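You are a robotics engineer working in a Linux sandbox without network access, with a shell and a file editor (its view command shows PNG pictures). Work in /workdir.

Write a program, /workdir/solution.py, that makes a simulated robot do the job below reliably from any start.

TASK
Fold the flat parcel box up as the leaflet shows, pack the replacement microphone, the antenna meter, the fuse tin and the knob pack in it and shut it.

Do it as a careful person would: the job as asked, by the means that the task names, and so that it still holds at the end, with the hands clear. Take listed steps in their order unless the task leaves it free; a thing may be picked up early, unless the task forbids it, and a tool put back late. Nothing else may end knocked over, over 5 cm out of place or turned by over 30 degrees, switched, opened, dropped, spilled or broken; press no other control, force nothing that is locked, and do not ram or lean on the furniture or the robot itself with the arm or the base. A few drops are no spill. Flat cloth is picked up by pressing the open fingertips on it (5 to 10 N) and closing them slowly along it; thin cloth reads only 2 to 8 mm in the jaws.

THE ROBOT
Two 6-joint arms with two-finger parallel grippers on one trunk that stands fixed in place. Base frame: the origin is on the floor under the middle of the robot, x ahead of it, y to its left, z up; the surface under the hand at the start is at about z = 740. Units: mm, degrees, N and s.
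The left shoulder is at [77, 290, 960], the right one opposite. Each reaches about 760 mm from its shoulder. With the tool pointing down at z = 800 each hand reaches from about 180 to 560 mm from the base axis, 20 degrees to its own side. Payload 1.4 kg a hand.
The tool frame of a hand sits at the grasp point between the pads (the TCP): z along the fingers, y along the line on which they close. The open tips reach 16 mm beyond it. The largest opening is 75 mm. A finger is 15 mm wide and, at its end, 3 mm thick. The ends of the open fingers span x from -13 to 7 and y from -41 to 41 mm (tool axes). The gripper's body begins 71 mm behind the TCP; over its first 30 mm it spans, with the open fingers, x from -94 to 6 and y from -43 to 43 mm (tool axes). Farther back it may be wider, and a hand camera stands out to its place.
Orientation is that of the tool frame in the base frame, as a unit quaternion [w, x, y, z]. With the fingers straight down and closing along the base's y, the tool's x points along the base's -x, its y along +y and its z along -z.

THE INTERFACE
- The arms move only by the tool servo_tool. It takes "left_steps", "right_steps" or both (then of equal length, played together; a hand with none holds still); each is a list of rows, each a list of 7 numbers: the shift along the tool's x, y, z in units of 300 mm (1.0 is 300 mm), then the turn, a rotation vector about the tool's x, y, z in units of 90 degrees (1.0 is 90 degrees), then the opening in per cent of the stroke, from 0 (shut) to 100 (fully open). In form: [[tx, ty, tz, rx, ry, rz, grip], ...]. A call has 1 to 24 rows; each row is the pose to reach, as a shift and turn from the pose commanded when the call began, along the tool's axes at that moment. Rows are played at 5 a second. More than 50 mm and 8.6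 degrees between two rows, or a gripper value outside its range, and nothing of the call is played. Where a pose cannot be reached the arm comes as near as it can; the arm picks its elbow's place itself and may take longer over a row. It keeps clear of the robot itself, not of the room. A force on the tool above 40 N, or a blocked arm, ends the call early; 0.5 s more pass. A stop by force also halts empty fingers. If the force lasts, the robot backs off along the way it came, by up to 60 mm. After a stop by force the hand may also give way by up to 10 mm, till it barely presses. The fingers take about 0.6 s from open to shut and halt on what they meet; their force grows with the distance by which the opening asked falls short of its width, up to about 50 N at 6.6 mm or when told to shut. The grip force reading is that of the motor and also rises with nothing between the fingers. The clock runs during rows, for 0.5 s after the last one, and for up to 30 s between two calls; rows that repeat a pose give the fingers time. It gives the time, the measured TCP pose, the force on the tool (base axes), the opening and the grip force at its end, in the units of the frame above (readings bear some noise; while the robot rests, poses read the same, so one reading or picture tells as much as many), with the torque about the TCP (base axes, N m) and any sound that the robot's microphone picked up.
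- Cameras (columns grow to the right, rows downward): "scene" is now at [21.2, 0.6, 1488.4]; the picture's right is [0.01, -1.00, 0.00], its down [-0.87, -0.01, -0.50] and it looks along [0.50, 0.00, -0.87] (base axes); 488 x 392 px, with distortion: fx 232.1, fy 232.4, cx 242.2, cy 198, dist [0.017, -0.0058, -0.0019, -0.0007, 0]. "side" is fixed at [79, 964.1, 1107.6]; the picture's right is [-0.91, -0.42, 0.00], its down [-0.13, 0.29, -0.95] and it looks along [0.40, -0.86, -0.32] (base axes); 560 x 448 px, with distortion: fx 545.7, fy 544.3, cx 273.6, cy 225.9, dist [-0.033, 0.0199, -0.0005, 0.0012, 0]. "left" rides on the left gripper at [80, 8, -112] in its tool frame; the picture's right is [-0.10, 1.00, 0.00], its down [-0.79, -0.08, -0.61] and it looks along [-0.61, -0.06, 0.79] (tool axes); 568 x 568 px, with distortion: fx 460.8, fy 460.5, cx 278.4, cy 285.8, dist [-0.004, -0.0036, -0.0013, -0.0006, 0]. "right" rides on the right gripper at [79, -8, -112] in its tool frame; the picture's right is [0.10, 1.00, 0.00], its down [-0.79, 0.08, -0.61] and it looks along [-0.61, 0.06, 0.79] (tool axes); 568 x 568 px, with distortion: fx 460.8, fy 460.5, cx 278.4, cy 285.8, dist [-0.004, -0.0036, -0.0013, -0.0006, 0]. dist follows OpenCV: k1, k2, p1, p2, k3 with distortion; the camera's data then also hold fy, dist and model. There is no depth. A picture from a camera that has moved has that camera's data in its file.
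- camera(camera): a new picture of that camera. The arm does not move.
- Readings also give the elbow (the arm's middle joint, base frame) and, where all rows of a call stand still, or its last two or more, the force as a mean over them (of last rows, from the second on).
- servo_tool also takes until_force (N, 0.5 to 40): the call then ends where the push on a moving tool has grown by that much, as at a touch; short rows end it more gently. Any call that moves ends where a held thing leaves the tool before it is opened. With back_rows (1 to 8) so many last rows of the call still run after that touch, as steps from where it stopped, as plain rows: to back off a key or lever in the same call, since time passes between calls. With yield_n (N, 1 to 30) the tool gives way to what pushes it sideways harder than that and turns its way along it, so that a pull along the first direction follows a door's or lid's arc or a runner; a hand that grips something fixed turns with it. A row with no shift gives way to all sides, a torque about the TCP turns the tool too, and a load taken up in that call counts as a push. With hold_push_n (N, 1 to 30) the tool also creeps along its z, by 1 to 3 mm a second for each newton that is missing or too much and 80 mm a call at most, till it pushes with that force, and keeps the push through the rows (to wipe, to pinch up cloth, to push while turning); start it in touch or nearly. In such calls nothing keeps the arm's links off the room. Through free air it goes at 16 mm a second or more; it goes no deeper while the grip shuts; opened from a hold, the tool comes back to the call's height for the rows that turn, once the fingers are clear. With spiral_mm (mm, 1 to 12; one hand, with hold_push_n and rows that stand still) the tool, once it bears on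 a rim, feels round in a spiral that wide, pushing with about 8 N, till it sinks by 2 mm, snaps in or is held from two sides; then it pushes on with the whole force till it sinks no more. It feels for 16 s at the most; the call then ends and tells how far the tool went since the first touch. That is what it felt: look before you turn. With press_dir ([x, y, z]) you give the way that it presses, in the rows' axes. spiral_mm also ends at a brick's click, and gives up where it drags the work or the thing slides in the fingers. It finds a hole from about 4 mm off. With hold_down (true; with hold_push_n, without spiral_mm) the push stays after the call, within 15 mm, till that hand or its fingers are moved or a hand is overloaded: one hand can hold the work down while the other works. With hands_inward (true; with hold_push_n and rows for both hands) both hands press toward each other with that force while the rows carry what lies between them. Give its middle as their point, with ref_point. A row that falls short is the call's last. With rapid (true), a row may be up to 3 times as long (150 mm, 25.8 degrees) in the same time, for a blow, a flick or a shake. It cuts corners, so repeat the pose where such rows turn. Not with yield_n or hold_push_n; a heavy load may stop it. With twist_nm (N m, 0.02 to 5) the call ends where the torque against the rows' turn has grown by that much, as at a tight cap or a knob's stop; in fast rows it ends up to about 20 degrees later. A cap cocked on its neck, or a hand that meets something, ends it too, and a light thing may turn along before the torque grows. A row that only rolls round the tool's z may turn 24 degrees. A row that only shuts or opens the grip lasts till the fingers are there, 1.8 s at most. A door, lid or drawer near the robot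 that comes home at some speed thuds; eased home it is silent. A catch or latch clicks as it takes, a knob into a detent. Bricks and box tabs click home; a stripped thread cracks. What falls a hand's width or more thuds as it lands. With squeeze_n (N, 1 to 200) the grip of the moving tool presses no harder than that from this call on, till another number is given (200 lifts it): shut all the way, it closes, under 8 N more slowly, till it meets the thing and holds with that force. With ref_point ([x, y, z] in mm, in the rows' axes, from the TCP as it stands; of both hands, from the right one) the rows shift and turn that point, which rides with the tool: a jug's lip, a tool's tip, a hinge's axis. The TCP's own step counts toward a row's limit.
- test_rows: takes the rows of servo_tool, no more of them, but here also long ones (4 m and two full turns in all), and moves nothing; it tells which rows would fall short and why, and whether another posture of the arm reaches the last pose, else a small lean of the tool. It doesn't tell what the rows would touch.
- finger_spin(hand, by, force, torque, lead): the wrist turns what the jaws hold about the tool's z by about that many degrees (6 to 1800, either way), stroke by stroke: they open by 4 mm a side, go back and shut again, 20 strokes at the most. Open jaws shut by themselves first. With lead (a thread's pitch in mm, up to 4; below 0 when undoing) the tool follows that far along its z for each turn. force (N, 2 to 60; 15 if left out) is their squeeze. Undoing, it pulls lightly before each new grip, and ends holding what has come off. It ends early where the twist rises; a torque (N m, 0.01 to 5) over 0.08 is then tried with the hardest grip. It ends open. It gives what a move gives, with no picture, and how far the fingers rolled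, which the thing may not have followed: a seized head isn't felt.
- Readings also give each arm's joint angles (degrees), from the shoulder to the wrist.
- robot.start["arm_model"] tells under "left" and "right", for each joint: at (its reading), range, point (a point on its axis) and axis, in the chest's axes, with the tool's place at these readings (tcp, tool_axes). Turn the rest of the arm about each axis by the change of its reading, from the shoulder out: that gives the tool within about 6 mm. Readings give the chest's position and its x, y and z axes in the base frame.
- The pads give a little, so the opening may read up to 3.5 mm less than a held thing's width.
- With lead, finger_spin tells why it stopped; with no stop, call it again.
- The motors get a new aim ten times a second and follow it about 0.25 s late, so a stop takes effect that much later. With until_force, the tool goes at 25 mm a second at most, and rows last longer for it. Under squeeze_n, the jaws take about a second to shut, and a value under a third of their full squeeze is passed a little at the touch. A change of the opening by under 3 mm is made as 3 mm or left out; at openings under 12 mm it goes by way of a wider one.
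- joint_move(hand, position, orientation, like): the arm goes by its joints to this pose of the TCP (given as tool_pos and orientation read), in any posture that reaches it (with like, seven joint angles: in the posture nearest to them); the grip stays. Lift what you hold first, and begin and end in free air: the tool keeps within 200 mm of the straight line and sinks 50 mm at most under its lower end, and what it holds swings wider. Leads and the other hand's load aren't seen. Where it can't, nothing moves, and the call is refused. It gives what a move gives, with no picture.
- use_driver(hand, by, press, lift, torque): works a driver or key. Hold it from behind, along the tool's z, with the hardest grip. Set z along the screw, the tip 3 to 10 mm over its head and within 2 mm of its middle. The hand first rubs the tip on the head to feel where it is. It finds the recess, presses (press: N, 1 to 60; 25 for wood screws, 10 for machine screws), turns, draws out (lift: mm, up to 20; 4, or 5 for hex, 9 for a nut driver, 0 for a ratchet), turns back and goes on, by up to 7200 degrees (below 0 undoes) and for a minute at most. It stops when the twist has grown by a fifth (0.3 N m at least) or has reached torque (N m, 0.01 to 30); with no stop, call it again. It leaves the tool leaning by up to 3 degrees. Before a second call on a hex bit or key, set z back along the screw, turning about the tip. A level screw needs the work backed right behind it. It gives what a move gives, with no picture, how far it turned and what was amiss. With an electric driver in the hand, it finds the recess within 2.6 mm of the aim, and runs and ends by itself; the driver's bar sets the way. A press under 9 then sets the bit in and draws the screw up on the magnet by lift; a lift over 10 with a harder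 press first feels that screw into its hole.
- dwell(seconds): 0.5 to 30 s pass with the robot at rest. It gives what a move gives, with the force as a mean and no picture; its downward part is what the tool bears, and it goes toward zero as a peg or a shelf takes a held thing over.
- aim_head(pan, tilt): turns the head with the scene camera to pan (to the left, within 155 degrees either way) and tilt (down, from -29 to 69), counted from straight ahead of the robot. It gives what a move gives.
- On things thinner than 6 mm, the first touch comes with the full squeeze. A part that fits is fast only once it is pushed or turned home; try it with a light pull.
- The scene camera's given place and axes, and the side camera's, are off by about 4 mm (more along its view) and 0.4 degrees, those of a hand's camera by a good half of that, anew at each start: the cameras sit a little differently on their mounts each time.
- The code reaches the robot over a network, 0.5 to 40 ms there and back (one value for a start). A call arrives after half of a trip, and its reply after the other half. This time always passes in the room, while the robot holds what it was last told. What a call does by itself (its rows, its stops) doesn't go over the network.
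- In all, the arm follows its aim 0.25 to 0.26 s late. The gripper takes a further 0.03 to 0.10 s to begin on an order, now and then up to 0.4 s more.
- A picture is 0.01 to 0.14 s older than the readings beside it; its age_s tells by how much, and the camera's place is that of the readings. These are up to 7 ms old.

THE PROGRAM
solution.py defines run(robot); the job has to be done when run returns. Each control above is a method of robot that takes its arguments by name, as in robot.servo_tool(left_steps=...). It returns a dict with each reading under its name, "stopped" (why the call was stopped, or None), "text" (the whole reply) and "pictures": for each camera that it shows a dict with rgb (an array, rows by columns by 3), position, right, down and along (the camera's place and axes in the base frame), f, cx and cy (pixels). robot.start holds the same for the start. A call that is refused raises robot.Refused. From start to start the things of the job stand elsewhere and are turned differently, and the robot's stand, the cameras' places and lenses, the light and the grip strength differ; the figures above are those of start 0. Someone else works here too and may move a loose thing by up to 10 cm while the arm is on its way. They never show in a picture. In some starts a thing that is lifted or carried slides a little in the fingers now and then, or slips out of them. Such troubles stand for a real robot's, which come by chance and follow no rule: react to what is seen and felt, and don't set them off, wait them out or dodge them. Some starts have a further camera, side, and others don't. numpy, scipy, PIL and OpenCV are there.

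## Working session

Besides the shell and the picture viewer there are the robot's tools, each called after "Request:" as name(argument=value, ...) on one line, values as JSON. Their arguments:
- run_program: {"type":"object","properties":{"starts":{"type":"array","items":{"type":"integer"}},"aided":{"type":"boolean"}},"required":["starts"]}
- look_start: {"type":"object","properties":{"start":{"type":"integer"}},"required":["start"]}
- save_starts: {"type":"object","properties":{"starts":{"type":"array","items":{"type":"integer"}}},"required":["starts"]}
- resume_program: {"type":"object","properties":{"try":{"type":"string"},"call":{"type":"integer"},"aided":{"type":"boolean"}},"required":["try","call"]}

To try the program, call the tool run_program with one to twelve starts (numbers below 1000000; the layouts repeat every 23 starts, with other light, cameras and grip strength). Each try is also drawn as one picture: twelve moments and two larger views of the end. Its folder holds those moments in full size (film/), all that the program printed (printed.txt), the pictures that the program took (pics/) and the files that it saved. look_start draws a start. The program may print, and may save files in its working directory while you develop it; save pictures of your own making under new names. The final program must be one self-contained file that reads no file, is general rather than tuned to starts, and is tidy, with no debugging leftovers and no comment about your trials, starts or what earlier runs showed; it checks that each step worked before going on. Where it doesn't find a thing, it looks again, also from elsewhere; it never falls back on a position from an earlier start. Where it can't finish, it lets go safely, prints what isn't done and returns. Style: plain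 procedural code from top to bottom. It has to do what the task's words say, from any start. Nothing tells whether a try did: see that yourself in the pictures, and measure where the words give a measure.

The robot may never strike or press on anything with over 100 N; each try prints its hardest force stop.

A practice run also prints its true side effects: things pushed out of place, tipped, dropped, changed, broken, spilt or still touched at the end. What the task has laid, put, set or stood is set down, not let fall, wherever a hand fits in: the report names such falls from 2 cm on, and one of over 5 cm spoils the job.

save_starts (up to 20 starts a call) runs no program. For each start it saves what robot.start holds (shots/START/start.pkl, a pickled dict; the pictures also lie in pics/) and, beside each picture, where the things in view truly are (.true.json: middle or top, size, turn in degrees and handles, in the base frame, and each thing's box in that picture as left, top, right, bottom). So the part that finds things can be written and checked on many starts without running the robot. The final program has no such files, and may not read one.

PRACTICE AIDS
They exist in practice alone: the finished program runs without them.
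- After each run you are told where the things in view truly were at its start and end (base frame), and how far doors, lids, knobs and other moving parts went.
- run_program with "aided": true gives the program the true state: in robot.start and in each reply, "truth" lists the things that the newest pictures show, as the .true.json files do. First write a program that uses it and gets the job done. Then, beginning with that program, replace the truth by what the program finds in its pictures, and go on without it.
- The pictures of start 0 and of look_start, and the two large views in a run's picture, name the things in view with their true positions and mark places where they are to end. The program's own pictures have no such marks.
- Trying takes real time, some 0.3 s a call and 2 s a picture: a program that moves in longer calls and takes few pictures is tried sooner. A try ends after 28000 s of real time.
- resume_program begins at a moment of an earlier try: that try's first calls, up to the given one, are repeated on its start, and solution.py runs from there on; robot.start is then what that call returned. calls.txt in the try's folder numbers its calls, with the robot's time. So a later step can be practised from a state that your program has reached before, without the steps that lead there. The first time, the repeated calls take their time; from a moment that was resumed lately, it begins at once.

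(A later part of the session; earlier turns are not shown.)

```bash
cd /workdir; cat src/d_survey.py src/dbg.py src/z_run.py
```

```text
# ---------------------------------------------------------------- keeping clear

def spread_over(outline, step):
    """Points on and within an outline."""
    corners = np.array(outline, np.float32)
    rim = [np.linspace(a, b, int(np.linalg.norm(b - a) / step) + 1, endpoint=False)
           for a, b in zip(corners, np.roll(corners, -1, 0))]
    us, vs = (np.arange(low, high, step, dtype=float) for low, high in zip(corners.min(0), corners.max(0)))
    inside = [(u, v) for u in us for v in vs if cv2.pointPolygonTest(corners, (u, v), True) > step / 2]
    points = np.vstack(rim + [np.reshape(inside, (-1, 2))])
    return np.c_[points, np.zeros(len(points))]


SHEETS = [spread_over(panel[3], 10) for panel in PANELS.values()]


def top_of(name, pose):
    """Points on the top of a thing that lies on the table."""
    length, width, height = ITEMS[name][0]
    us, vs = (np.linspace(-size / 2, size / 2, size // 7 + 2) for size in (length, width))
    return to_room(np.stack(np.meshgrid(us, vs, [height]), -1).reshape(-1, 3), pose)


def in_box(pose):
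    """A thing's pose in the box's frame."""
    return np.r_[(heading().T @ np.r_[pose[:2] - S['box'][:2], 0])[:2], pose[2] - S['box'][2]]


def floor_under(pose):
    return 3. * (np.abs(in_box(pose)[:2]) < [96, 79]).all()


def obstacles(without=None):
    """Points on the box, the leaflet and the things to pack."""
    parts = [points @ R.T + shift for R, shift, points in zip(*panel_frames(S['box'], S['fold']), SHEETS)]
    parts += [top_of(name, pose) + floor_under(pose) * Z for name, pose in S['items'].items() if name != without]
    points = np.vstack(parts + [leaflet_points()])
    return points[points[:, 2] > TABLE + 8]


def hand_room(p, R, gap, points):
    """The room between a hand, with its fingertips at p, and some points or the table."""
    x, y, z = ((points - p) @ R + TIP).T
    y = np.abs(y)
    thick, back = np.interp(-z, (-16, 20, 54), (3, 10, 24)), np.interp(-z, (-16, 20, 54), (-6, -36, -62))
    parts = [(z - 16, -72 - z, x - 6.5, .75 * (back - x), gap / 2 - y, y - gap / 2 - thick),
             (z + 75, -190 - z, x - 11, -98 - x, y - 47), (z + 94, -140 - z, x - 104, -x, y - 34)]
    hull = (HULL[HULL[:, 2] < 0] - TIP) @ R.T + p
    return min(min(np.max(part, axis=0).min() for part in parts), hull[:, 2].min() - TABLE - 4)


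def stand_room(hand, q, gap=75):
    """The room between a hand, as it truly is and as it is read, and the slab that the arms stand on."""
    rings = [(-6, 3, 16), (-36, 10, -20), (-64, 18, -40), (-92, 26, -58), (-94, 43 - gap / 2, -100)]
    hull = [(x, s * (gap / 2 + y), z) for back, y, z in rings for x in (back, 7) for s in (-1, 1)]
    hull += [(98, s * 26, z) for s in (-1, 1) for z in (-105, -140)]
    points = np.vstack([hull @ R.T + p for p, R in (true_pose(hand, q), forward(hand, q)[:2])])
    return np.linalg.norm(np.maximum(np.abs(points - [0, 0, 823]) - [160, 425, 37], 0), axis=1).min()


def room_at(hand, p, R, point=TIP, gap=75):
    """Degrees left at the joints, or millimetres to spare between the hand and the robot's stand, at a pose."""
    q, room = solve(hand, p - R @ point, R)
    return room if room < -10 else min(room, stand_room(hand, q, gap) - 14)


def clearance(hand, q, gap, things, other):
    """The room between an arm and the table, the things on it, the robot's stand and the other arm's balls."""
    middles, radii = balls(hand, q + ARM[hand]['offset'], gap)
    middles = middles + ARM[hand]['shift']
    arms = np.linalg.norm(middles[:, None] - other[0], axis=2) - radii[:, None] - other[1]
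    return min((things.query(middles)[0] - radii).min(), (middles[:, 2] - radii).min() - TABLE - 15,
               stand_room(hand, q, gap), arms.min() + 5)


def travel(hand, p, R, gap=None, point=TIP):
    """Swing to a pose in free air, by the shortest of some ways that keeps clear of everything."""
    if ARM[hand]['adrift']:
        anchor(hand)
    start, goal = ARM[hand]['q'], nearest(hand, p, R, point)
    ARM[hand].update(lead=(ARM[hand]['lead'] + FRICTION) / 2, sag=ARM[hand]['sag'] / 2)
    things, wide, known = cKDTree(obstacles()), max(opening(hand), gap or 0), {}
    idle, = set(SIDE) - {hand}
    middles, radii = balls(idle, ARM[idle]['q'] + ARM[idle]['offset'], opening(idle))

    def lifted(q):
        at, axes = true_pose(hand, q)
        ways = [(0, 35), (35, 0), (0, 80), (70, 30), (0, 140), (60, 110), (0, 210)]
        found = [solve(hand, at - back * axes[:, 2] + up * Z, axes)[0] for back, up in ways]
        return [q] + [np.clip(q, LIMITS[:, 0] + 3, LIMITS[:, 1] - 3) for q in found]

    def leg(a, b):
        key = (a.tobytes(), b.tobytes())
        if key not in known:
            count = int(np.abs((b - a) * [2, 2, 2, 1, 1, .5]).max() / 6) + 2
            known[key] = min(clearance(hand, q, wide, things, (middles + ARM[idle]['shift'], radii))
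                             for q in np.linspace(a, b, count))
        return known[key]

    wanted = min(28., leg(start, start) - 1, leg(goal, goal) - 1)
    ways = [[start, a, b, goal] for a in lifted(start) for b in lifted(goal)]
    ways.sort(key=lambda stops: np.abs(np.diff(stops, axis=0)[:, :5]).sum())
    best = (-np.inf, None)
    for stops in ways:
        room = min(leg(stops[0], stops[1]), leg(stops[2], stops[3]), wanted)
        if room > best[0]:
            far = np.abs(stops[1] - stops[2]).max() > 12
            room = min(room, leg(stops[1], stops[2]) - far * (28 - wanted))
            best = max(best, (room, stops), key=lambda pair: pair[0])
        if best[0] >= wanted:
            break
    if best[0] < min(wanted - 3, 10): print('   travel', hand, 'wanted %d got %d' % (wanted, best[0]))
    rows = []
    for a, b in zip(best[1][:-1], best[1][1:]):
        if a is not b:
            rows += sweep_joints(hand, b, None if a is start and b is not goal else gap)
            rows += rows[-1:] if b is not goal else []
    return play({hand: rows})


def leaning(hand, p, spin=0., pitch=0., roll=0.):
    """Tool axes at p: pointing down, pitched away from the shoulder, rolled and spun about the fingers."""
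    azimuth = np.degrees(np.arctan2(p[1] - 300 * SIDE[hand], p[0] - 60))
    return rot(Z, azimuth) @ rot(Y, -pitch) @ rot(X, roll) @ rot(Z, spin) @ DOWN


def rest_pose(hand):
    p = np.array([250., 470 * SIDE[hand], 920])
    return p, leaning(hand, p)


def park(hand):
    if np.linalg.norm(where(hand) - rest_pose(hand)[0]) > 30:
        travel(hand, *rest_pose(hand), 75)


def viewpoint(hand, target, spin, pitch, roll, distance=250):
    """A reachable tool pose, clear of everything, from which the hand's camera sees the target."""
    points = obstacles()
    for more in (0, 10, 20, 30, 40, -10):
        R = leaning(hand, target, spin, pitch + more, roll)
        for back in range(distance, distance + 130, 20):
            p = target - R @ (unit([-.42, 0, .91]) * back + [80, 0, -112] - TIP)
            low = p[2] - 38 * abs(R[2, 1])
            if low > TABLE + 60 and hand_room(p, R, 75, points) > 25 and room_at(hand, p, R) > 6:
                return p, R
    return None


# ---------------------------------------------------------------- looking round

def find_blank():
    """Find the flat box, the table's edges and the leaflet with the scene camera."""
    for pan in (15, 35, -5):
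        call('aim_head', pan=pan, tilt=62)
        picture = photo('scene')
        pose, share = match_box(picture, range(-90, 91, 3))
        if share > .5:
            for reach in (4, 3, 2):
                marks = blank_marks(picture, picture['camera'], pose, reach)
                pose = least_squares(lambda x: misfit(picture, picture['camera'], x, marks), pose,
                                     loss='cauchy', f_scale=.4).x
            S['box'] = S['first seen'] = pose
            S.update(table=find_table(picture), leaflet=find_leaflet(picture), pan=pan)
            if S['leaflet'] is not None:
                return
    raise GiveUp('the flat box and its leaflet were not found')


def find_items(names):
    """Find these things with the scene camera, turning the head if need be."""
    for hand in SIDE:
        park(hand)
    before = {name: S['items'].pop(name) for name in names if name in S['items']}
    for pan in (S['pan'], S['pan'] - 25, S['pan'] - 45):
        call('aim_head', pan=pan, tilt=62)
        S['items'].update(spot_items(photo('scene'), [name for name in names if name not in S['items']]))
        if set(names) <= set(S['items']):
            break
    same = lambda a, b: a in before and b in S['items'] and np.linalg.norm((S['items'][b] - before[a])[:2]) < 22
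    if set(DARK) <= set(names) & set(S['items']) and (same(*DARK) or same(*DARK[::-1])):
        S['items'].update(zip(DARK, [S['items'][name] for name in DARK[::-1]]))
    S['items'].update({name: before[name] for name in names if same(name, name)})
    call('aim_head', pan=S['pan'], tilt=62)
    return set(names) <= set(S['items'])


VIEWS = {       # place looked at (u, v), then spin, pitch and roll of the hand
    'left': [(-40, 130, 0, 0, 0), (30, 140, -80, 0, 0), (-60, -70, -80, -20, 0), (40, -110, 0, 20, -25),
             (-40, -110, 80, 0, 0), (40, 110, 80, 35, 0), (40, 120, 0, 15, 25), (0, -120, 0, 0, 0),
             (0, 200, 40, 10, 0), (-20, -100, -40, 10, 0)],
    'right': [(0, -140, 0, 0, 0), (-40, -120, 75, 20, 0), (0, -90, 0, 45, 20), (30, -120, -75, 20, 0),
              (0, -120, 0, 25, -25), (-30, -110, 40, 45, -15), (-20, -130, -40, 10, 0), (0, -100, -30, 40, 0),
              (20, -130, 30, 15, 15)],
}


def learn_arms():
    """The readings are some degrees off: find the true joint angles from pictures of the flat blank."""
    views, done = [], []
    for hand in SIDE:
        count = 0
        for u, v, *angles in VIEWS[hand]:
            pose = viewpoint(hand, place(u, v, 0), *angles)
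            if pose is None or count == 7:
                continue
            travel(hand, *pose, 75)
            settle(hand, within=3)
            picture = photo(hand)
            marks = fit_view(picture, S['box'])
            if marks:
                views.append((picture, marks))
                count += 1
                error = calibrate(done + [hand], views)
        park(hand)
        print(hand, count, count and round(error, 2), ARM[hand]['offset'], ARM[hand]['shift'])
        if count < 4 or error > 2:
            return False
        done.append(hand)
    return True


def survey():
    play({hand: sweep_joints(hand, nearest(hand, *rest_pose(hand), TIP), 75) for hand in SIDE})
    for _ in range(3):
        find_blank()
        if learn_arms() and np.linalg.norm(match_box(photo('scene'), [S['box'][2]])[0] - S['box']) < 15:
            return
        for arm in ARM.values():
            arm.update(offset=np.zeros(6), shift=np.zeros(3), mount=np.zeros(6))
    raise GiveUp('the arms could not be calibrated')


def look(camera, ranges=None, spread=5., picture=None):
    """Bring the box's pose and some of its creases' angles up to date. Tells whether the picture showed them."""
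    picture, ranges = picture or photo(camera), ranges or {}
    for name, pose in S['items'].items():
        blot(picture, picture['hidden'], corners_of(name, pose, 3))
    for wide in (spread, 2.5 * spread):
        fit = fit_box(picture, S['box'], S['fold'], ranges, wide)
        seen(camera, fit, ranges)
        if fit and fit['share'] > .55 and fit['count'] >= 25:
            sure = [name for name in ranges if fit['unsure'][name] < 3 and fit['shares'][name] > .4]
            S['box'] = fit['pose']
            S['fold'].update({name: fit['fold'][name] for name in sure})
            return len(sure) == len(ranges)
    return False


def find_box():
    """Search for the box with the scene camera. Tells whether it was found to have moved."""
    picture, before = photo('scene'), S['box']
    for _ in range(2):
        S['box'] = match_box(picture, S['box'][2] + np.arange(-39, 40, 3))[0]
    if (np.abs(S['box'] - before) > [14, 14, 5]).any() and look('scene', spread=6, picture=picture):
        return True
    S['box'] = before
    return False


def inspect(hand, ranges):
    """Measure the box and some of its creases, from elsewhere if need be. Tells whether the hand stayed put."""
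    if look(hand, ranges) or (find_box() and look(hand, ranges, 8)):
        return True
    index = NAMES.index(next(iter(ranges), 'base'))
    for spin, roll in (0, 0), (70, 0), (-70, 0), (0, 25), (0, -25):
        R, shift = (part[index] for part in panel_frames(S['box'], S['fold']))
        pose = viewpoint(hand, R @ SHEETS[index].mean(0) + shift, spin, 10, roll, 290)
        if pose and arm_gap({**{other: ARM[other]['q'] for other in SIDE}, hand: nearest(hand, *pose, TIP)},
                            dict.fromkeys(SIDE, 75)) > 15:
            travel(hand, *pose, 75)
            settle(hand, within=4)
            if look(hand, ranges, 10):
                return False
    park(hand)
    if not look('scene', ranges, 20):
        raise GiveUp('the box was lost from sight')
    return False


def approach(hand, pose, back, gap, ranges):
    """Bring a hand to some way behind a pose on the box, and look from there where that pose truly is."""
    sure = False
    for _ in range(4):
        p, R = pose()
        travel(hand, p - back * R[:, 2], R, gap)
        settle(hand, within=3)
        if sure:
            break
        sure = not inspect(hand, ranges)
        if not sure and np.linalg.norm(pose()[0] - p) < 12:
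            break
    return pose()

# ---- dev helpers
import pickle, os, time, sys
np.set_printoptions(precision=1, suppress=True, linewidth=200)
LOG = []; CALLS = []; TRUTH = {}; SHOWN = {}
START = int(os.getcwd().split('start')[-1].split('_')[0]) if 'start' in os.getcwd() else -1
import builtins, glob, traceback
def print(*a, **k):
    with open('log.txt', 'a') as f: builtins.print(*a, file=f)
_call = call
def call(name, **a):
    r = _call(name, **a); S['n'] = S.get('n', 0) + 1
    for t in r.get('truth', []): TRUTH[t['name'].replace('flat parcel box', '').strip() or 'box'] = dict(t, at=S['read']['t'])
    if name == 'servo_tool':
        CALLS.append({h: (ARM[h]['told'], ARM[h]['q'], ARM[h]['way'], joints(h), r[h + '_wrist_force'], r[h + '_moment'], ARM[h]['push']) for h in SIDE})
    extra = [(k, v) for k, v in r.items() if not any(w in k for w in ('tool_pos', 'orientation', 'force', 'moment', 'opening', 'joint', 'elbow', 'chest', 'head', 'truth', 'pictures', 'text', 'stopped', 'taken', 'so far')) and k != 't']
    if extra or r['stopped']: print('  NOTE', S['n'], r['stopped'], extra)
    if name == 'camera':
        c = a['camera']
        if c in r['pictures']: LOG.append(dict(n=S['n'], cam=c, pic=r['pictures'][c], q={h: joints(h) for h in SIDE}, op={h: opening(h) for h in SIDE}, arm=pickle.loads(pickle.dumps(ARM)), truth=dict(TRUTH), tag=S.get('tag'), gains=S['gains'], box=pickle.loads(pickle.dumps(S.get('box'))), fold=dict(S.get('fold', {}))))
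    return r
def dump():
    pickle.dump(LOG, open('log.pkl', 'wb')); pickle.dump(CALLS, open('calls.pkl', 'wb'))
def mark(name):
    pickle.dump(({k: v for k, v in S.items() if k != 'robot'}, ARM, TRUTH), open('ck_%s.pkl' % name, 'wb')); print('MARK', name, 'call', S['n'], 't', S['read']['t'])
def restore(robot, path):
    s, a, t = pickle.load(open(path, 'rb')); t = {k: dict(v, at=0) for k, v in t.items()}; S.update(s); ARM.update(a); TRUTH.update(t); S['robot'] = robot
    for h in SIDE: ARM[h].setdefault('adrift', False)
def ang():
    s = ' '.join(''.join(w[0] for w in k.split()).upper() + '=%d' % t['now'] + ('' if t['at'] > S['read']['t'] - .45 else '?') for k, t in sorted(TRUTH.items()) if 'now' in t and abs(t['now'] - SHOWN.get(k, 0)) > 1.2)
    for k, t in TRUTH.items():
        if 'now' in t and abs(t['now'] - SHOWN.get(k, 0)) > 1.2: SHOWN[k] = t['now']
    if 'box' in TRUTH:
        t = TRUTH['box']; s += ' box %s %d %d' % (np.round(t['centre']).astype(int).tolist(), t['yaw'], t['tilt'])
    return s
def st(h, tag='', point=TIP):
    c, B = place(0, 0, 0), heading()
    p, R = true_pose(h, joints(h)); w, Rw = true_pose(h, ARM[h]['q']); r = S['read']
    print(f"[{S['n']}] {tag} {h[0]}", B.T @ (p + R @ point - c), 'e', B.T @ (p + R @ point - w - Rw @ point), 'r', B.T @ turn_of(R @ Rw.T), 'f', B.T @ ARM[h]['force'], 'op', r[h + '_opening'], r[h + '_gripper_force'], ang(), 'ROOM %d' % S['room'] if S.get('room', 99) < 40 else ''); S['room'] = 99
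def peek(tag=None):
    S['tag'] = tag
    call('camera', camera='scene')
    try: call('camera', camera='side')
    except Exception: pass
    S['tag'] = None
def true_box():
    P = {'left side': (-96.5, 0), 'right side': (96.5, 0), 'front wall': (0, -79), 'back wall': (0, 79)}
    n = TRUTH['box']['at']
    A = [(0, 0)] + [P[k] for k in P if k in TRUTH and TRUTH[k]['at'] > n - 2]; B = [TRUTH['box']['centre'][:2]] + [TRUTH[k]['pivot'][:2] for k in P if k in TRUTH and TRUTH[k]['at'] > n - 2]
    A = np.array(A, float); B = np.array(B, float)
    return least_squares(lambda x: np.r_[(A @ rot(Z, x[2])[:2, :2].T + x[:2] - B).ravel(), x[2] - TRUTH['box']['yaw']], np.r_[B[0], TRUTH['box']['yaw']]).x
TNAMES = {'front': 'front wall', 'top': 'wall top', 'inner': 'inner wall', 'back': 'back wall', 'lid': 'lid', 'flap': 'lid flap'}
for _e, _n in (('near', 'left'), ('far', 'right')):
    TNAMES.update({_e + ' side': _n + ' side', _e + ' wing': _n + ' lid wing', _e + ' front ear': _n + ' front ear', _e + ' back ear': _n + ' back ear'})
def true_fold(T=None):
    T = T or TRUTH
    f = {k: T.get(v, {}).get('now', 0.) for k, v in TNAMES.items()}
    n = T['box']['at']; fresh = [k for k in ('back', 'lid', 'flap', 'near wing', 'far wing') if TNAMES[k] in T and T[TNAMES[k]]['at'] > n - 2]
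    stale = [k for k in ('back', 'lid') if k not in fresh]
    if stale and fresh:
        pose = np.r_[T['box']['centre'][:2], T['box']['yaw']]; old = np.array([S.get('fold', f)[k] for k in stale])
        def err(x):
            g = {**f, **dict(zip(stale, x))}; out = []
            for k in fresh:
                o = np.array(PANELS[k][3]); R, t = folded(k, g)
                out.append(to_room(R @ np.r_[(o.min(0) + o.max(0)) / 2, 0] + t, pose) - T[TNAMES[k]]['centre'])
            return np.r_[np.ravel(out), (x - old) / 15]
        f.update(zip(stale, least_squares(err, old).x))
    return f

def short(k): return ''.join(w[0] for w in k.split()).upper() if ' ' in k else k
def seen(camera, fit, ranges):
    if LOG: LOG[-1].update(ranges=dict(ranges), items=dict(S['items']))
    if not fit: return print('   look', S['n'], camera, 'NO FIT', ranges)
    s = '   look %d %s moved %s share %.2f n %d' % (S['n'], camera, fit['pose'] - S['box'], fit['share'], fit['count'])
    if 'box' in TRUTH:
        s += ' err %s' % (fit['pose'] - true_box()); t = true_fold()
    for k in ranges:
        s += ' %s %.0f%s u%.1f s%.1f' % (short(k), fit['fold'][k], '/%.0f' % t[k] if 'box' in TRUTH else '', fit['unsure'][k], fit['shares'][k])
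    print(s)
TITEMS = {'microphone': 'replacement microphone'}
def true_item(name):
    t = TRUTH.get(TITEMS.get(name, name))
    return None if t is None else np.r_[t['centre'][:2], t['yaw'] + 90]
def sighted(name, best, found, score):
    t = true_item(best)
    if LOG: LOG[-1].update(item=name, items=dict(S['items']))
    print('   sight', S['n'], name, '' if best == name else 'IS ' + best, found, 'score %.2f' % score, '' if t is None else 'err %s' % np.r_[(found - t)[:2], (found[2] - t[2] + 90) % 180 - 90])
def run(robot):
    begin(robot); first = 0; S['n'] = 0; note = 'DONE'
    if robot.start['t'] > 1:
        for path in sorted(glob.glob('/workdir/runs/*_start%d/ck_*.pkl' % START))[::-1]:
            s = pickle.load(open(path, 'rb'))[0]
            if abs(s['read']['t'] - robot.start['t']) < .35 and 'next' in s:
                restore(robot, path); first = [f.__name__ for f, _ in STEPS].index(S['next']); print('resumed', path); break
        else: raise Exception('no checkpoint')
    if first and 'AFTER' in globals(): AFTER()
    try:
        for step, title in STEPS[first:]:
            S['next'] = step.__name__
            if S['n']: mark(step.__name__)
            if step.__name__ == globals().get('UNTIL'): note = 'UNTIL'; break
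            step()
            if step is get_ready: print('scene', S['box'], 'table', np.array(S['table']), 'leaflet', S['leaflet'].ravel(), 'work', S['work'])
    except Exception as e:
        note = 'FAILED in %s: %r' % (S['next'], e); print(traceback.format_exc())
        try: peek('fail')
        except Exception: pass
    try:
        if note == 'DONE': withdraw(); peek('end')
    except Exception: print(traceback.format_exc())
    SHOWN.clear(); print(note, ang()); builtins.print(note, 't', S['read']['t'], 'calls', S['n'])
    dump()


# ---------------------------------------------------------------- the job

def get_ready():
    survey()
    foot = np.interp([60, 300], S['leaflet'][:, 1], S['leaflet'][:, 0]).min()
    S.update(work=np.array([np.clip(foot - 180, 384, 396), 175, 0.]), packed=set())


def withdraw():
    """Set down whatever is held, open the fingers and take the hands away."""
    for hand in SIDE:
        try:
            if where(hand)[2] < TABLE + 130 or opening(hand) < 12:
                let_go(hand, min(75, opening(hand) + 25))
            park(hand)
        except (GiveUp, S['robot'].Refused) as reason:
            print('The %s hand could not be taken away: %s.' % (hand, reason))


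STEPS = [(get_ready, 'finding the box'), (clear_table, 'making room'), (fold_sides, 'folding the sides'),
         (fold_ears, 'folding the ears'), (fold_front, 'folding the front wall'), (fold_lid, 'folding the lid'),
         (pack, 'packing'), (shut_lid, 'shutting the box')]


def run(robot):
    begin(robot)
    for index, (step, title) in enumerate(STEPS):
        try:
            step()
        except (GiveUp, robot.Refused) as reason:
            print('Stopped because %s. Not done: %s.' % (reason, ', '.join(title for _, title in STEPS[index:])))
            break
    withdraw()
```

```bash
cd /workdir; cat src/e_fold.py
```

```text
# ---------------------------------------------------------------- working the card

def fingertip(R, toward, gap):
    """The tool point at the end of that finger which lies toward a direction."""
    return TIP + np.sign(R[:, 1] @ toward) * Y * gap / 2


def tilted(camera, toward=X, degrees=0.):
    """Tool axes with the camera on one side and the hand leaning over toward a level direction."""
    return rot(np.cross(Z, toward), degrees) @ frame(-Z, camera)


def springs_to(angle):
    """The angle at which a crease comes to rest after it was held at this one."""
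    return .62 * angle - 6


def about(name, by):
    return {name: (S['fold'][name] - by, S['fold'][name] + by)}


def let_go(hand, gap=36, back=50):
    """Open the fingers and draw them off along their length."""
    if ARM[hand]['force'].any():
        move(hand, (where(hand), None), rows=3)
    move(hand, (None, None), gap=gap, rest=1)
    p, R = true_pose(hand, ARM[hand]['q'])
    stops = [(p + R @ (TIP - d * Z), R) for d in range(5, back + 1, 5)]
    move(hand, (None, None), *[stop for stop in stops if room_at(hand, *stop) > -4][-1:], step=15)
    settle(hand, within=4)


def grab(hand, pose, gap, ranges, width=2.8, squeeze=22, back=55):
    """Take a wall or a panel by its faces."""
    for _ in range(3):
        p, R = approach(hand, pose, back, gap, ranges)
        move(hand, (p - (back - 12) * R[:, 2], R), (p, R), step=12)
        settle(hand, within=2)
        st(hand, 'around')
        if np.linalg.norm(where(hand) - p) < 9:
            move(hand, (None, None), gap=0, squeeze=squeeze, rest=4)
            st(hand, 'gripped')
            if abs(opening(hand) - width) < 1.6:
                return
        let_go(hand, gap, back)
    raise GiveUp('the card could not be taken')


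def touch_down(hand, p, press, point=TIP, along=-Z):
    """Lower a tool point slowly onto a surface at about p and press on it. Gives the place where it rests."""
    move(hand, (p + 5 * Z, None), point=point, step=3)
    move(hand, (p - 3 * Z, None), point=point, step=1.5, force=-press / 3 * Z)
    p = np.r_[p[:2], where(hand, point)[2]]
    move(hand, (p, None), point=point, force=press * along, rows=5)
    return p


def hold_down(hand, pose, press=20):
    """Pin the card to the table with the shut fingers."""
    p, R = pose()
    travel(hand, p + 45 * Z, R, 0)
    settle(hand, within=3)
    look(hand)
    p, R = pose()
    move(hand, (p + 14 * Z, R), step=15)
    settle(hand, within=2)
    touch_down(hand, p + 3 * Z, press)
    st(hand, 'hold')


def lift_off(hand):
    move(hand, (where(hand), None), rows=3)
    move(hand, (where(hand) + 40 * Z, None), step=15)


PINCHES = [(16, 10, -4), (20, 13, -5.5), (20, 11, -3), (24, 15, -4.5)]      # press, squeeze and the hand's first tilt


def roll_up(foot, rolled, inner, now, hold):
    """Roll the pinching left hand about its pressing fingertip and back. Gives the panel's likely angle."""
    hand, point = 'left', inner(opening('left'))
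    most = max(roll for roll in range(45) if roll == 0 or room_at(hand, foot, rolled(roll), point) > 1)
    move(hand, (foot, rolled(most)), point=point, angle=2.5, rest=10, **hold)
    st(hand, 'roll %d' % most, inner(opening(hand)))
    if opening(hand) < 30:
        return now
    move(hand, (foot, rolled(max(0, springs_to(most) - .38 * now))), point=inner(opening(hand)), angle=5, **hold)
    return springs_to(now + most) - 4


def pinch_up(name, spot, out, camera, length, enough, back=0, slant=0.):
    """Raise a flat panel: one fingertip presses beside its crease, the other takes its edge, and the hand rolls."""
    hand = 'left'
    rolled = lambda roll: rot(np.cross(way(*out), Z), roll) @ tilted(way(*camera), way(*camera), back)
    inner = lambda gap: fingertip(rolled(0), -way(*out), gap)
    above = lambda: (place(*spot) + 32.5 * way(*out), rolled(-2.5))
    for attempt in range(10):
        approach(hand, above, 62, 75, {name: (-4, min(75, S['fold'][name] + 32))})
        now = S['fold'][name]
        if now >= enough:
            return
        press, squeeze, tilt = PINCHES[attempt % len(PINCHES)] if now < 8 else (11, 8, -2.5)
        width = length * np.cos(np.radians(now)) + 1.5 * np.sin(np.radians(now))
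        gap = min(75., width + 13)
        foot = place(*spot) - 5 * way(*out) + 3 * Z
        move(hand, (foot + (now + 18) * Z, rolled(tilt)), (foot + 11 * Z, None), point=inner(gap), gap=gap, step=15)
        settle(hand, inner(gap))
        hold = dict(force=-press * (Z + slant * way(*out)))
        foot = touch_down(hand, foot, press, inner(gap), hold['force'] / press) + 2 * way(*out)
        st(hand, 'press', inner(gap))
        rows = []
        for gap in np.linspace(gap, width + 2, max(2, int((gap - width - 2) / 3.2) + 1))[1:]:
            rows += plan(hand, [(foot, None)], point=inner(gap), gap=gap, rows=2, **hold)
        play({hand: rows}, squeeze_n=200)
        move(hand, (None, None), point=inner(gap), gap=0, squeeze=squeeze, rest=2, **hold)
        st(hand, 'sq', inner(opening(hand)))
        if opening(hand) > width - 12:
            S['fold'][name] = max(now, roll_up(foot, rolled, inner, now, hold))
        if opening(hand) < 30:
            lift_off(hand)
        else:
            move(hand, (foot + 3 * Z, None), point=inner(75), gap=75, rest=2)
            foot = foot - 3 * way(*out)
            move(hand, (foot + 8 * Z, rolled(0)), (foot + 60 * Z, None), point=inner(75))
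    raise GiveUp('the %s could not be raised' % name)


# ---------------------------------------------------------------- the side walls and their ears

ENDS = {-1: 'near', 1: 'far'}
SIDE_GRIPS = [(w, v) for w in (-1, 1) for v in (20, 0, 40, -20, -40)]      # the camera's side, the place on the wall
PIN = (0, -125, 0, 36)


def pin_pose(u, v, azimuth, lean, pose=None):
    toward = rot(Z, azimuth) @ -heading(pose)[:, 1]
    return to_room([u, v, 0], pose), tilted(toward, toward, lean)


def grip_room(stops, others, gap=75):
    """The least room that the left arm has at these poses, with the right arm at any of the other joint readings."""
    room = min(room_at('left', *stop, gap=gap) for stop in stops)
    return room if room < 0 else min(room, *((arm_gap(dict(left=solve('left', p - R @ TIP, R)[0], right=other), dict(
        left=gap, right=0)) - 10) / 2 for p, R in stops for other in others))


def pinch_room(e, grip):
    camera = way(0, grip[0], 0)
    stops = [(place(e * u, grip[1], z), tilted(camera, way(-e, 0, 0), roll))
             for u, z, roll in ((134, 0, -3), (130, 62, -3), (118, 22, 40))]
    return grip_room(stops, [ARM['right']['q']])


def pinch_side(e, angle):
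    name, (w, v) = ENDS[e] + ' side', max(SIDE_GRIPS, key=lambda grip: min(pinch_room(e, grip), 10))
    if S['fold'][name] < angle:
        pinch_up(name, (96.5 * e, v, 0), (e, 0, 0), (0, w, 0), 61, angle,
                 slant=np.interp(place(96.5 * e, v, 0)[0], (295, 345), (.33, 0)))


def side_pose(e, grip, angle=90., aside=-1.5, pose=None):
    """The upright tool's pose beside a side wall's edge, with the fingertips up to 25 mm below that edge."""
    a = np.radians(angle)
    return (to_room([e * (96.5 + 61 * np.cos(a) + 1.5 * np.sin(a) + aside), grip[1], max(9, 61 * np.sin(a) - 23.5)], pose),
            tilted(grip[0] * heading(pose)[:, 1]))


def take_side(e, grip):
    """Straddle a side wall that stands ajar and close the fingers along its arc, till it is upright between them."""
    hand, name = 'left', ENDS[e] + ' side'
    depth = lambda angle: min(25, 61 * np.sin(np.radians(angle)) - 7.5)
    span = lambda angle: (depth(angle) * np.cos(np.radians(angle)) + 3) / np.sin(np.radians(angle))
    around = lambda: side_pose(e, grip, max(27, S['fold'][name]), -span(max(27, S['fold'][name])) / 2)
    p, R = approach(hand, around, 55, 70, about(name, 16))
    now = max(27, S['fold'][name])
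    move(hand, (p + 32 * Z, R), gap=min(70, span(now) + 26), step=12)
    settle(hand, within=2)
    move(hand, (p, R), step=8, rest=1)
    st(hand, 'around')
    if np.linalg.norm(where(hand) - p) < 7:
        rows = plan(hand, [(p, R)], gap=span(now), rows=3)
        for angle in np.linspace(now, 75, 7)[1:]:
            rows += plan(hand, [side_pose(e, grip, angle, -span(angle) / 2)], gap=max(12, span(angle)), rows=2)
        play({hand: rows}, squeeze_n=200)
        move(hand, side_pose(e, grip), gap=0, squeeze=25, rows=3, rest=3)
        st(hand, 'gripped')


def slide_blank():
    """Take the blank by a side wall, slide it to where both hands reach all of it, and pin it there."""
    hand = 'left'
    e = max(ENDS, key=lambda e: min(6, max(pinch_room(e, grip) for grip in SIDE_GRIPS)))
    name, pin = ENDS[e] + ' side', pin_pose(*PIN, S['work'])
    pinning = [solve('right', pin[0] + z * Z - pin[1] @ TIP, pin[1])[0] for z in (0, 45)]
    path = lambda grip: [side_pose(e, grip, pose=S['box'] + (S['work'] - S['box']) * share) for share in np.linspace(0, 1, 7)]
    held = lambda: abs(opening(hand) - 2.8) < 1.6
    for attempt in range(9):
        if not held():
            pinch_side(e, 34 if attempt else 27)
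            grip = max(SIDE_GRIPS, key=lambda grip: min(10, grip_room(path(grip)[-1:], pinning, 50), *(
                room_at(hand, *stop) for stop in path(grip) + [side_pose(e, grip, 30, -20)])))
            take_side(e, grip)
        if held():
            S['fold'][name] = 88
            S['box'] = S['box'] + np.r_[(where(hand) - path(grip)[0][0])[:2], 0]
            look(hand, spread=8)
            if (np.abs(S['box'] - S['work']) < [3.5, 7, 2.5]).all():
                break
            stops, slip = path(grip), where(hand) - path(grip)[0][0]
            move(hand, *[(p + slip + 5 * Z, R) for p, R in stops], step=10, angle=2.5)
            settle(hand, within=2)
            move(hand, (stops[-1][0] + slip + Z, None), rest=1)
            S['box'] = S['work'].copy()
            st(hand, 'carried')
        if not held():
            S['fold'][name] = min(S['fold'][name], 46)
            let_go(hand, 75)
            inspect(hand, {name: (0, 70)})
    if not held() or (np.abs(S['box'] - S['work']) > [8, 15, 5]).any():
        raise GiveUp('the blank could not be brought within reach')
    hold_down('right', lambda: pin_pose(*PIN))
    move(hand, (where(hand) + way(8 * e, 0, 0), None), gap=75, rows=4, rest=1)
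    S['fold'][name] = 50
    let_go(hand, 75)


def sweep_side(e, most, v=20):
    """With the blank held down, draw a side wall up and over with the pad of the outer finger."""
    hand, name = 'left', ENDS[e] + ' side'
    axes = lambda: tilted(way(0, -1, 0), way(0, 1, 0), 12)
    pad = fingertip(axes(), way(e, 0, 0), 75)

    def tip(angle, wide=0., back=0.):
        c, s = np.cos(np.radians(angle)), np.sin(np.radians(angle))
        if angle < 90:
            return place(e * (96.5 + 61 * c + 1.5 * s + wide), v, max(6., 61 * s - 18)) - back * axes()[:, 2], axes()
        return place(e * (96.5 + 43 * c + 1.5 * s + wide), v, 43 * s - 1.5 * c + 1.5), axes()

    def normal(angle):
        slope = np.radians(max(angle, 90))
        return way(-e * np.sin(slope), 0, np.cos(slope))

    approach(hand, lambda: (tip(S['fold'][name], 11)[0] + axes() @ (TIP - pad), axes()), 52, 75, about(name, 14))
    now = S['fold'][name]
    move(hand, tip(now, 11, 30), point=pad, step=12)
    settle(hand, pad, 2)
    move(hand, tip(now, 11), point=pad, step=8, rest=1)
    st(hand, 'behind', pad)
    move(hand, tip(now), point=pad, step=3, force=3.5 * normal(now), rest=1)
    for angle in np.linspace(now, 90, int(abs(90 - now) / 18) + 2)[1:]:
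        steer(hand, tip(angle), point=pad, step=5, most=8)
    st(hand, 'upright', pad)
    play({hand: sum((plan(hand, [tip(angle)], pad, force=3.8 * normal(angle)) for angle in np.arange(most, 90, -5)[::-1]), [])})
    for force in np.arange(4.5, 11, 1.2):
        u, _, z = heading().T @ (where(hand, pad) - place(96.5 * e, v, 0))
        if np.degrees(np.arctan2(z + 2, e * u)) > most:
            break
        move(hand, (None, None), point=pad, force=force * normal(most), rest=1)
    call('dwell', seconds=6)
    st(hand, 'waited %.1f' % force, pad)
    move(hand, *[tip(angle) for angle in np.linspace(most, 80, 11)[1:]], tip(80, 8), point=pad)
    move(hand, (tip(80, 8)[0] + 50 * Z, None), point=pad)
    settle(hand, within=4)
    S['fold'][name] = springs_to(most)
    inspect(hand, {name: (now - 15, 105)})


def fold_sides():
    slide_blank()
    for e in sorted(ENDS, key=lambda e: -S['fold'][ENDS[e] + ' side']):
        for most in (148, 151, 154, 156, None):
            if S['fold'][ENDS[e] + ' side'] > 80:
                break
            if most is None:
                raise GiveUp('a side wall does not stay up')
            pinch_side(e, 25)
            sweep_side(e, most)


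def ear_pose(e, w, angle, side=87, up=44, out=38):
    """The tool's pose with an ear between its fingers."""
    s, a = np.radians([side, angle])
    crease = way(e * np.cos(s), 0, np.sin(s))
    along = way(0, w, 0) * np.cos(a) + way(-e * np.sin(s), 0, np.cos(s)) * np.sin(a)
    return place(e * 96.5, w * 75.8, 1.5) + up * crease + out * along, frame(-crease, e * along)


def fold_ear(e, w):
    hand, name = 'left', '%s %s ear' % (ENDS[e], 'front' if w < 0 else 'back')
    pose = lambda: (ear_pose(e, w, S['fold'][name], S['fold'][ENDS[e] + ' side'])[0], ear_pose(e, w, S['fold'][name])[1])
    for most in (152, 156, 158):
        grab(hand, pose, 44, about(name, 25), squeeze=20, back=50)
        move(hand, *[ear_pose(e, w, angle) for angle in np.linspace(S['fold'][name], most, 22)])
        call('dwell', seconds=4)
        st(hand, 'waited')
        S['fold'][name] = springs_to(most)
        move(hand, *[ear_pose(e, w, angle) for angle in np.linspace(most, S['fold'][name], 9)[1:]])
        let_go(hand, 30)
        inspect(hand, {name: (20, 120)})
        if S['fold'][name] > 76:
            return
    raise GiveUp('the %s does not stay in' % name)


def fold_ears():
    for ears, pin in ([(-1, -1)], (80, -197, 20, 37)), ([(1, -1), (-1, 1), (1, 1)], (-45, -192, -30, 36)):
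        park('left')
        lift_off('right')
        hold_down('right', lambda: pin_pose(*pin))
        for e, w in ears:
            fold_ear(e, w)
    lift_off('right')
    park('right')


# ---------------------------------------------------------------- the double front wall

# The outer fingertip's way (v and height) and the hand's lean, as the front wall is raised and the inner one rolled in.
ROLL = [(-142, 33, 54), (-129, 38, 54), (-116, 41, 54), (-104, 43, 54), (-94, 45, 52), (-86, 46, 48), (-81, 47, 44),
        (-81, 47, 36), (-81, 46, 28), (-81, 43, 20), (-81, 38, 10), (-81, 31, 4), (-81, 22, 0), (-81, 13, 0), (-81, 6, 0)]
FRONT_RANGES = {'front': (0, 95), 'inner': (-55, 95)}


def front_pose(v, z, lean, u=-10, pitch=15):
    return place(u, v, z), rot(way(0, 1, 0), -pitch) @ tilted(way(-1, 0, 0), way(0, -1, 0), lean)


def lift_front():
    """The left hand tips the box by a side wall, so that a right finger gets under the front and bends it up."""
    hand, axes = 'right', lambda: tilted(way(-1, 0, 0), way(0, -1, 0), 50)
    pad = fingertip(axes(), way(0, -1, 0), 46)
    under = lambda v, z: (place(-42, v, z), axes())
    for height in 36, 42, 48:
        grab('left', lambda: side_pose(-1, (1, 25)), 44, {}, squeeze=30)
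        approach(hand, lambda: (under(-226, 8)[0] + axes() @ (TIP - pad) + 25 * Z, axes()), 20, 46, {})
        wall = where('left')
        move('left', (wall + height * Z, None), step=8, rest=1)
        st('left', 'tipped')
        move(hand, under(-226, 8), point=pad, step=12)
        settle(hand, pad, 2)
        move(hand, under(-184, 7), point=pad, step=6)
        st(hand, 'under', pad)
        move('left', (wall, None), step=6)
        move('left', (None, None), force=-18 * Z, rows=3)
        st('left', 'down')
        move(hand, under(-181, 42), under(-166, 74), point=pad, step=5, force=way(0, .5, 1.2))
        st(hand, 'mid', pad)
        move(hand, under(-144, 93), under(-122, 103), point=pad, step=5, force=way(0, 1.4, .6))
        call('dwell', seconds=3)
        st(hand, 'lifted', pad)
        move(hand, under(-144, 93), under(-170, 70), under(-215, 75), point=pad, step=10)
        let_go('left', 40)
        S['fold']['front'] = 35
        inspect(hand, {'front': (-3, 55)})
        if S['fold']['front'] > 25:
            return
    raise GiveUp('the front wall could not be raised')


def crease_top():
    """Clamp the inner wall and the narrow top together, so that rolling the hand breaks the crease below them."""
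    hand, pose = 'right', lambda **angles: on_panel('top', [-25, -143.8, 0], [.42, .91, 0], -X, **angles)
    grab(hand, pose, 34, about('front', 25), squeeze=25, back=80)
    start = np.array([S['fold']['front'], S['fold']['top'] + S['fold']['inner']])
    for front, top in np.linspace(start, (4, 113), 8)[1:]:
        steer(hand, pose(front=front, top=top), most=9, step=5, angle=3)
        st(hand, 'crease')
    call('dwell', seconds=4)
    for front, top in (20, 92), (36, 74), (50, 62), (50, 62):
        steer(hand, pose(front=front, top=top), step=6)
    st(hand, 'back')
    move(hand, pose(front=32, top=62), step=6)
    S['fold'].update(front=28, top=60, inner=0)
    let_go(hand, 34, 80)


def roll_front():
    """The inner finger pushes the wall up and rolls it in; the outer one follows and backs it. Tells if it went well."""
    hand, gap = 'right', 42
    outer, inner = (fingertip(front_pose(0, 0, 0)[1], way(0, w, 0), gap) for w in (-1, 1))
    travel(hand, *front_pose(-205, 40, 54, pitch=20), gap, outer)
    settle(hand, within=3)
    move(hand, front_pose(-185, 13, 54, pitch=20), point=outer, step=10, squeeze=200)
    move(hand, front_pose(-106, 13, 54, pitch=20), point=outer, step=4, force=way(0, 2.3, 0))
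    call('dwell', seconds=4)
    st(hand, 'raised', inner)
    move(hand, front_pose(-170, 15, 54, pitch=20), front_pose(-160, 28, 54, pitch=20), point=outer, step=8)
    st(hand, 'ready', outer)
    for v, z, lean in ROLL:
        p, R = front_pose(v, z, lean, pitch=20)
        steer(hand, (p + R @ (inner - outer), R), point=inner, step=4, angle=3, most=10)
        st(hand, 'roll %d %d' % (v, z), outer)
        _, v, z = heading().T @ (where(hand, outer) - place(0, 0, 0))
        if z > 60 or v > -73:
            break
    return z < 30 and v < -73


def seat_front(clicks):
    """Squeeze the two walls together at their feet. Then, holding them lightly, rub the inner one down till it clicks."""
    hand, height = 'right', 6
    for press in 4, 14, 18, 22:
        move(hand, front_pose(-74, height, 0, pitch=20), gap=0, squeeze=200, rows=4, force=way(0, 1, -3), rest=6)
        st(hand, 'squeezed')
        together, p = 7 < opening(hand) < 11.5, where(hand)
        if opening(hand) <= 7:
            return
        for squeeze in 7, 8, 6:
            if together and S['clicks'] < clicks and S['read'][hand + '_gripper_force'] > 15:
                move(hand, (None, None), gap=0, squeeze=squeeze, rest=3)
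        if together and S['clicks'] < clicks:
            move(hand, (p - press / 2 * Z, None), force=-press * Z, rows=4, rest=1)
            st(hand, 'rubbed')
            move(hand, (where(hand), None), rows=3)
        height, gap = (24, 15) if together else (6, 30)
        move(hand, (None, None), gap=gap, rest=2)
        if S['clicks'] >= clicks:
            return
        move(hand, front_pose(gap / 2 - 81, height, 0, pitch=20), force=way(0, 1, 0), rows=3)


def fold_front():
    hand = 'right'
    lift_front()
    mark('lifted')
    hold_down('left', lambda: (place(0, 58, 0), tilted(way(0, 1, 0), way(0, 1, 0), 40)), 22)
    clicks = S['clicks'] + 2
    for _ in range(5):
        if S['fold']['top'] + S['fold']['inner'] < 30:
            crease_top()
        else:
            if roll_front():
                seat_front(clicks)
            let_go(hand, 42, 80)
            if S['clicks'] >= clicks:
                break
        travel(hand, *front_pose(-175, 105, 25), 42)
        settle(hand, within=4)
        inspect(hand, FRONT_RANGES)
    else:
        raise GiveUp('the tabs of the front wall did not click home')
    S['fold'].update(front=90, top=81, inner=99)
    lift_off('left')
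```

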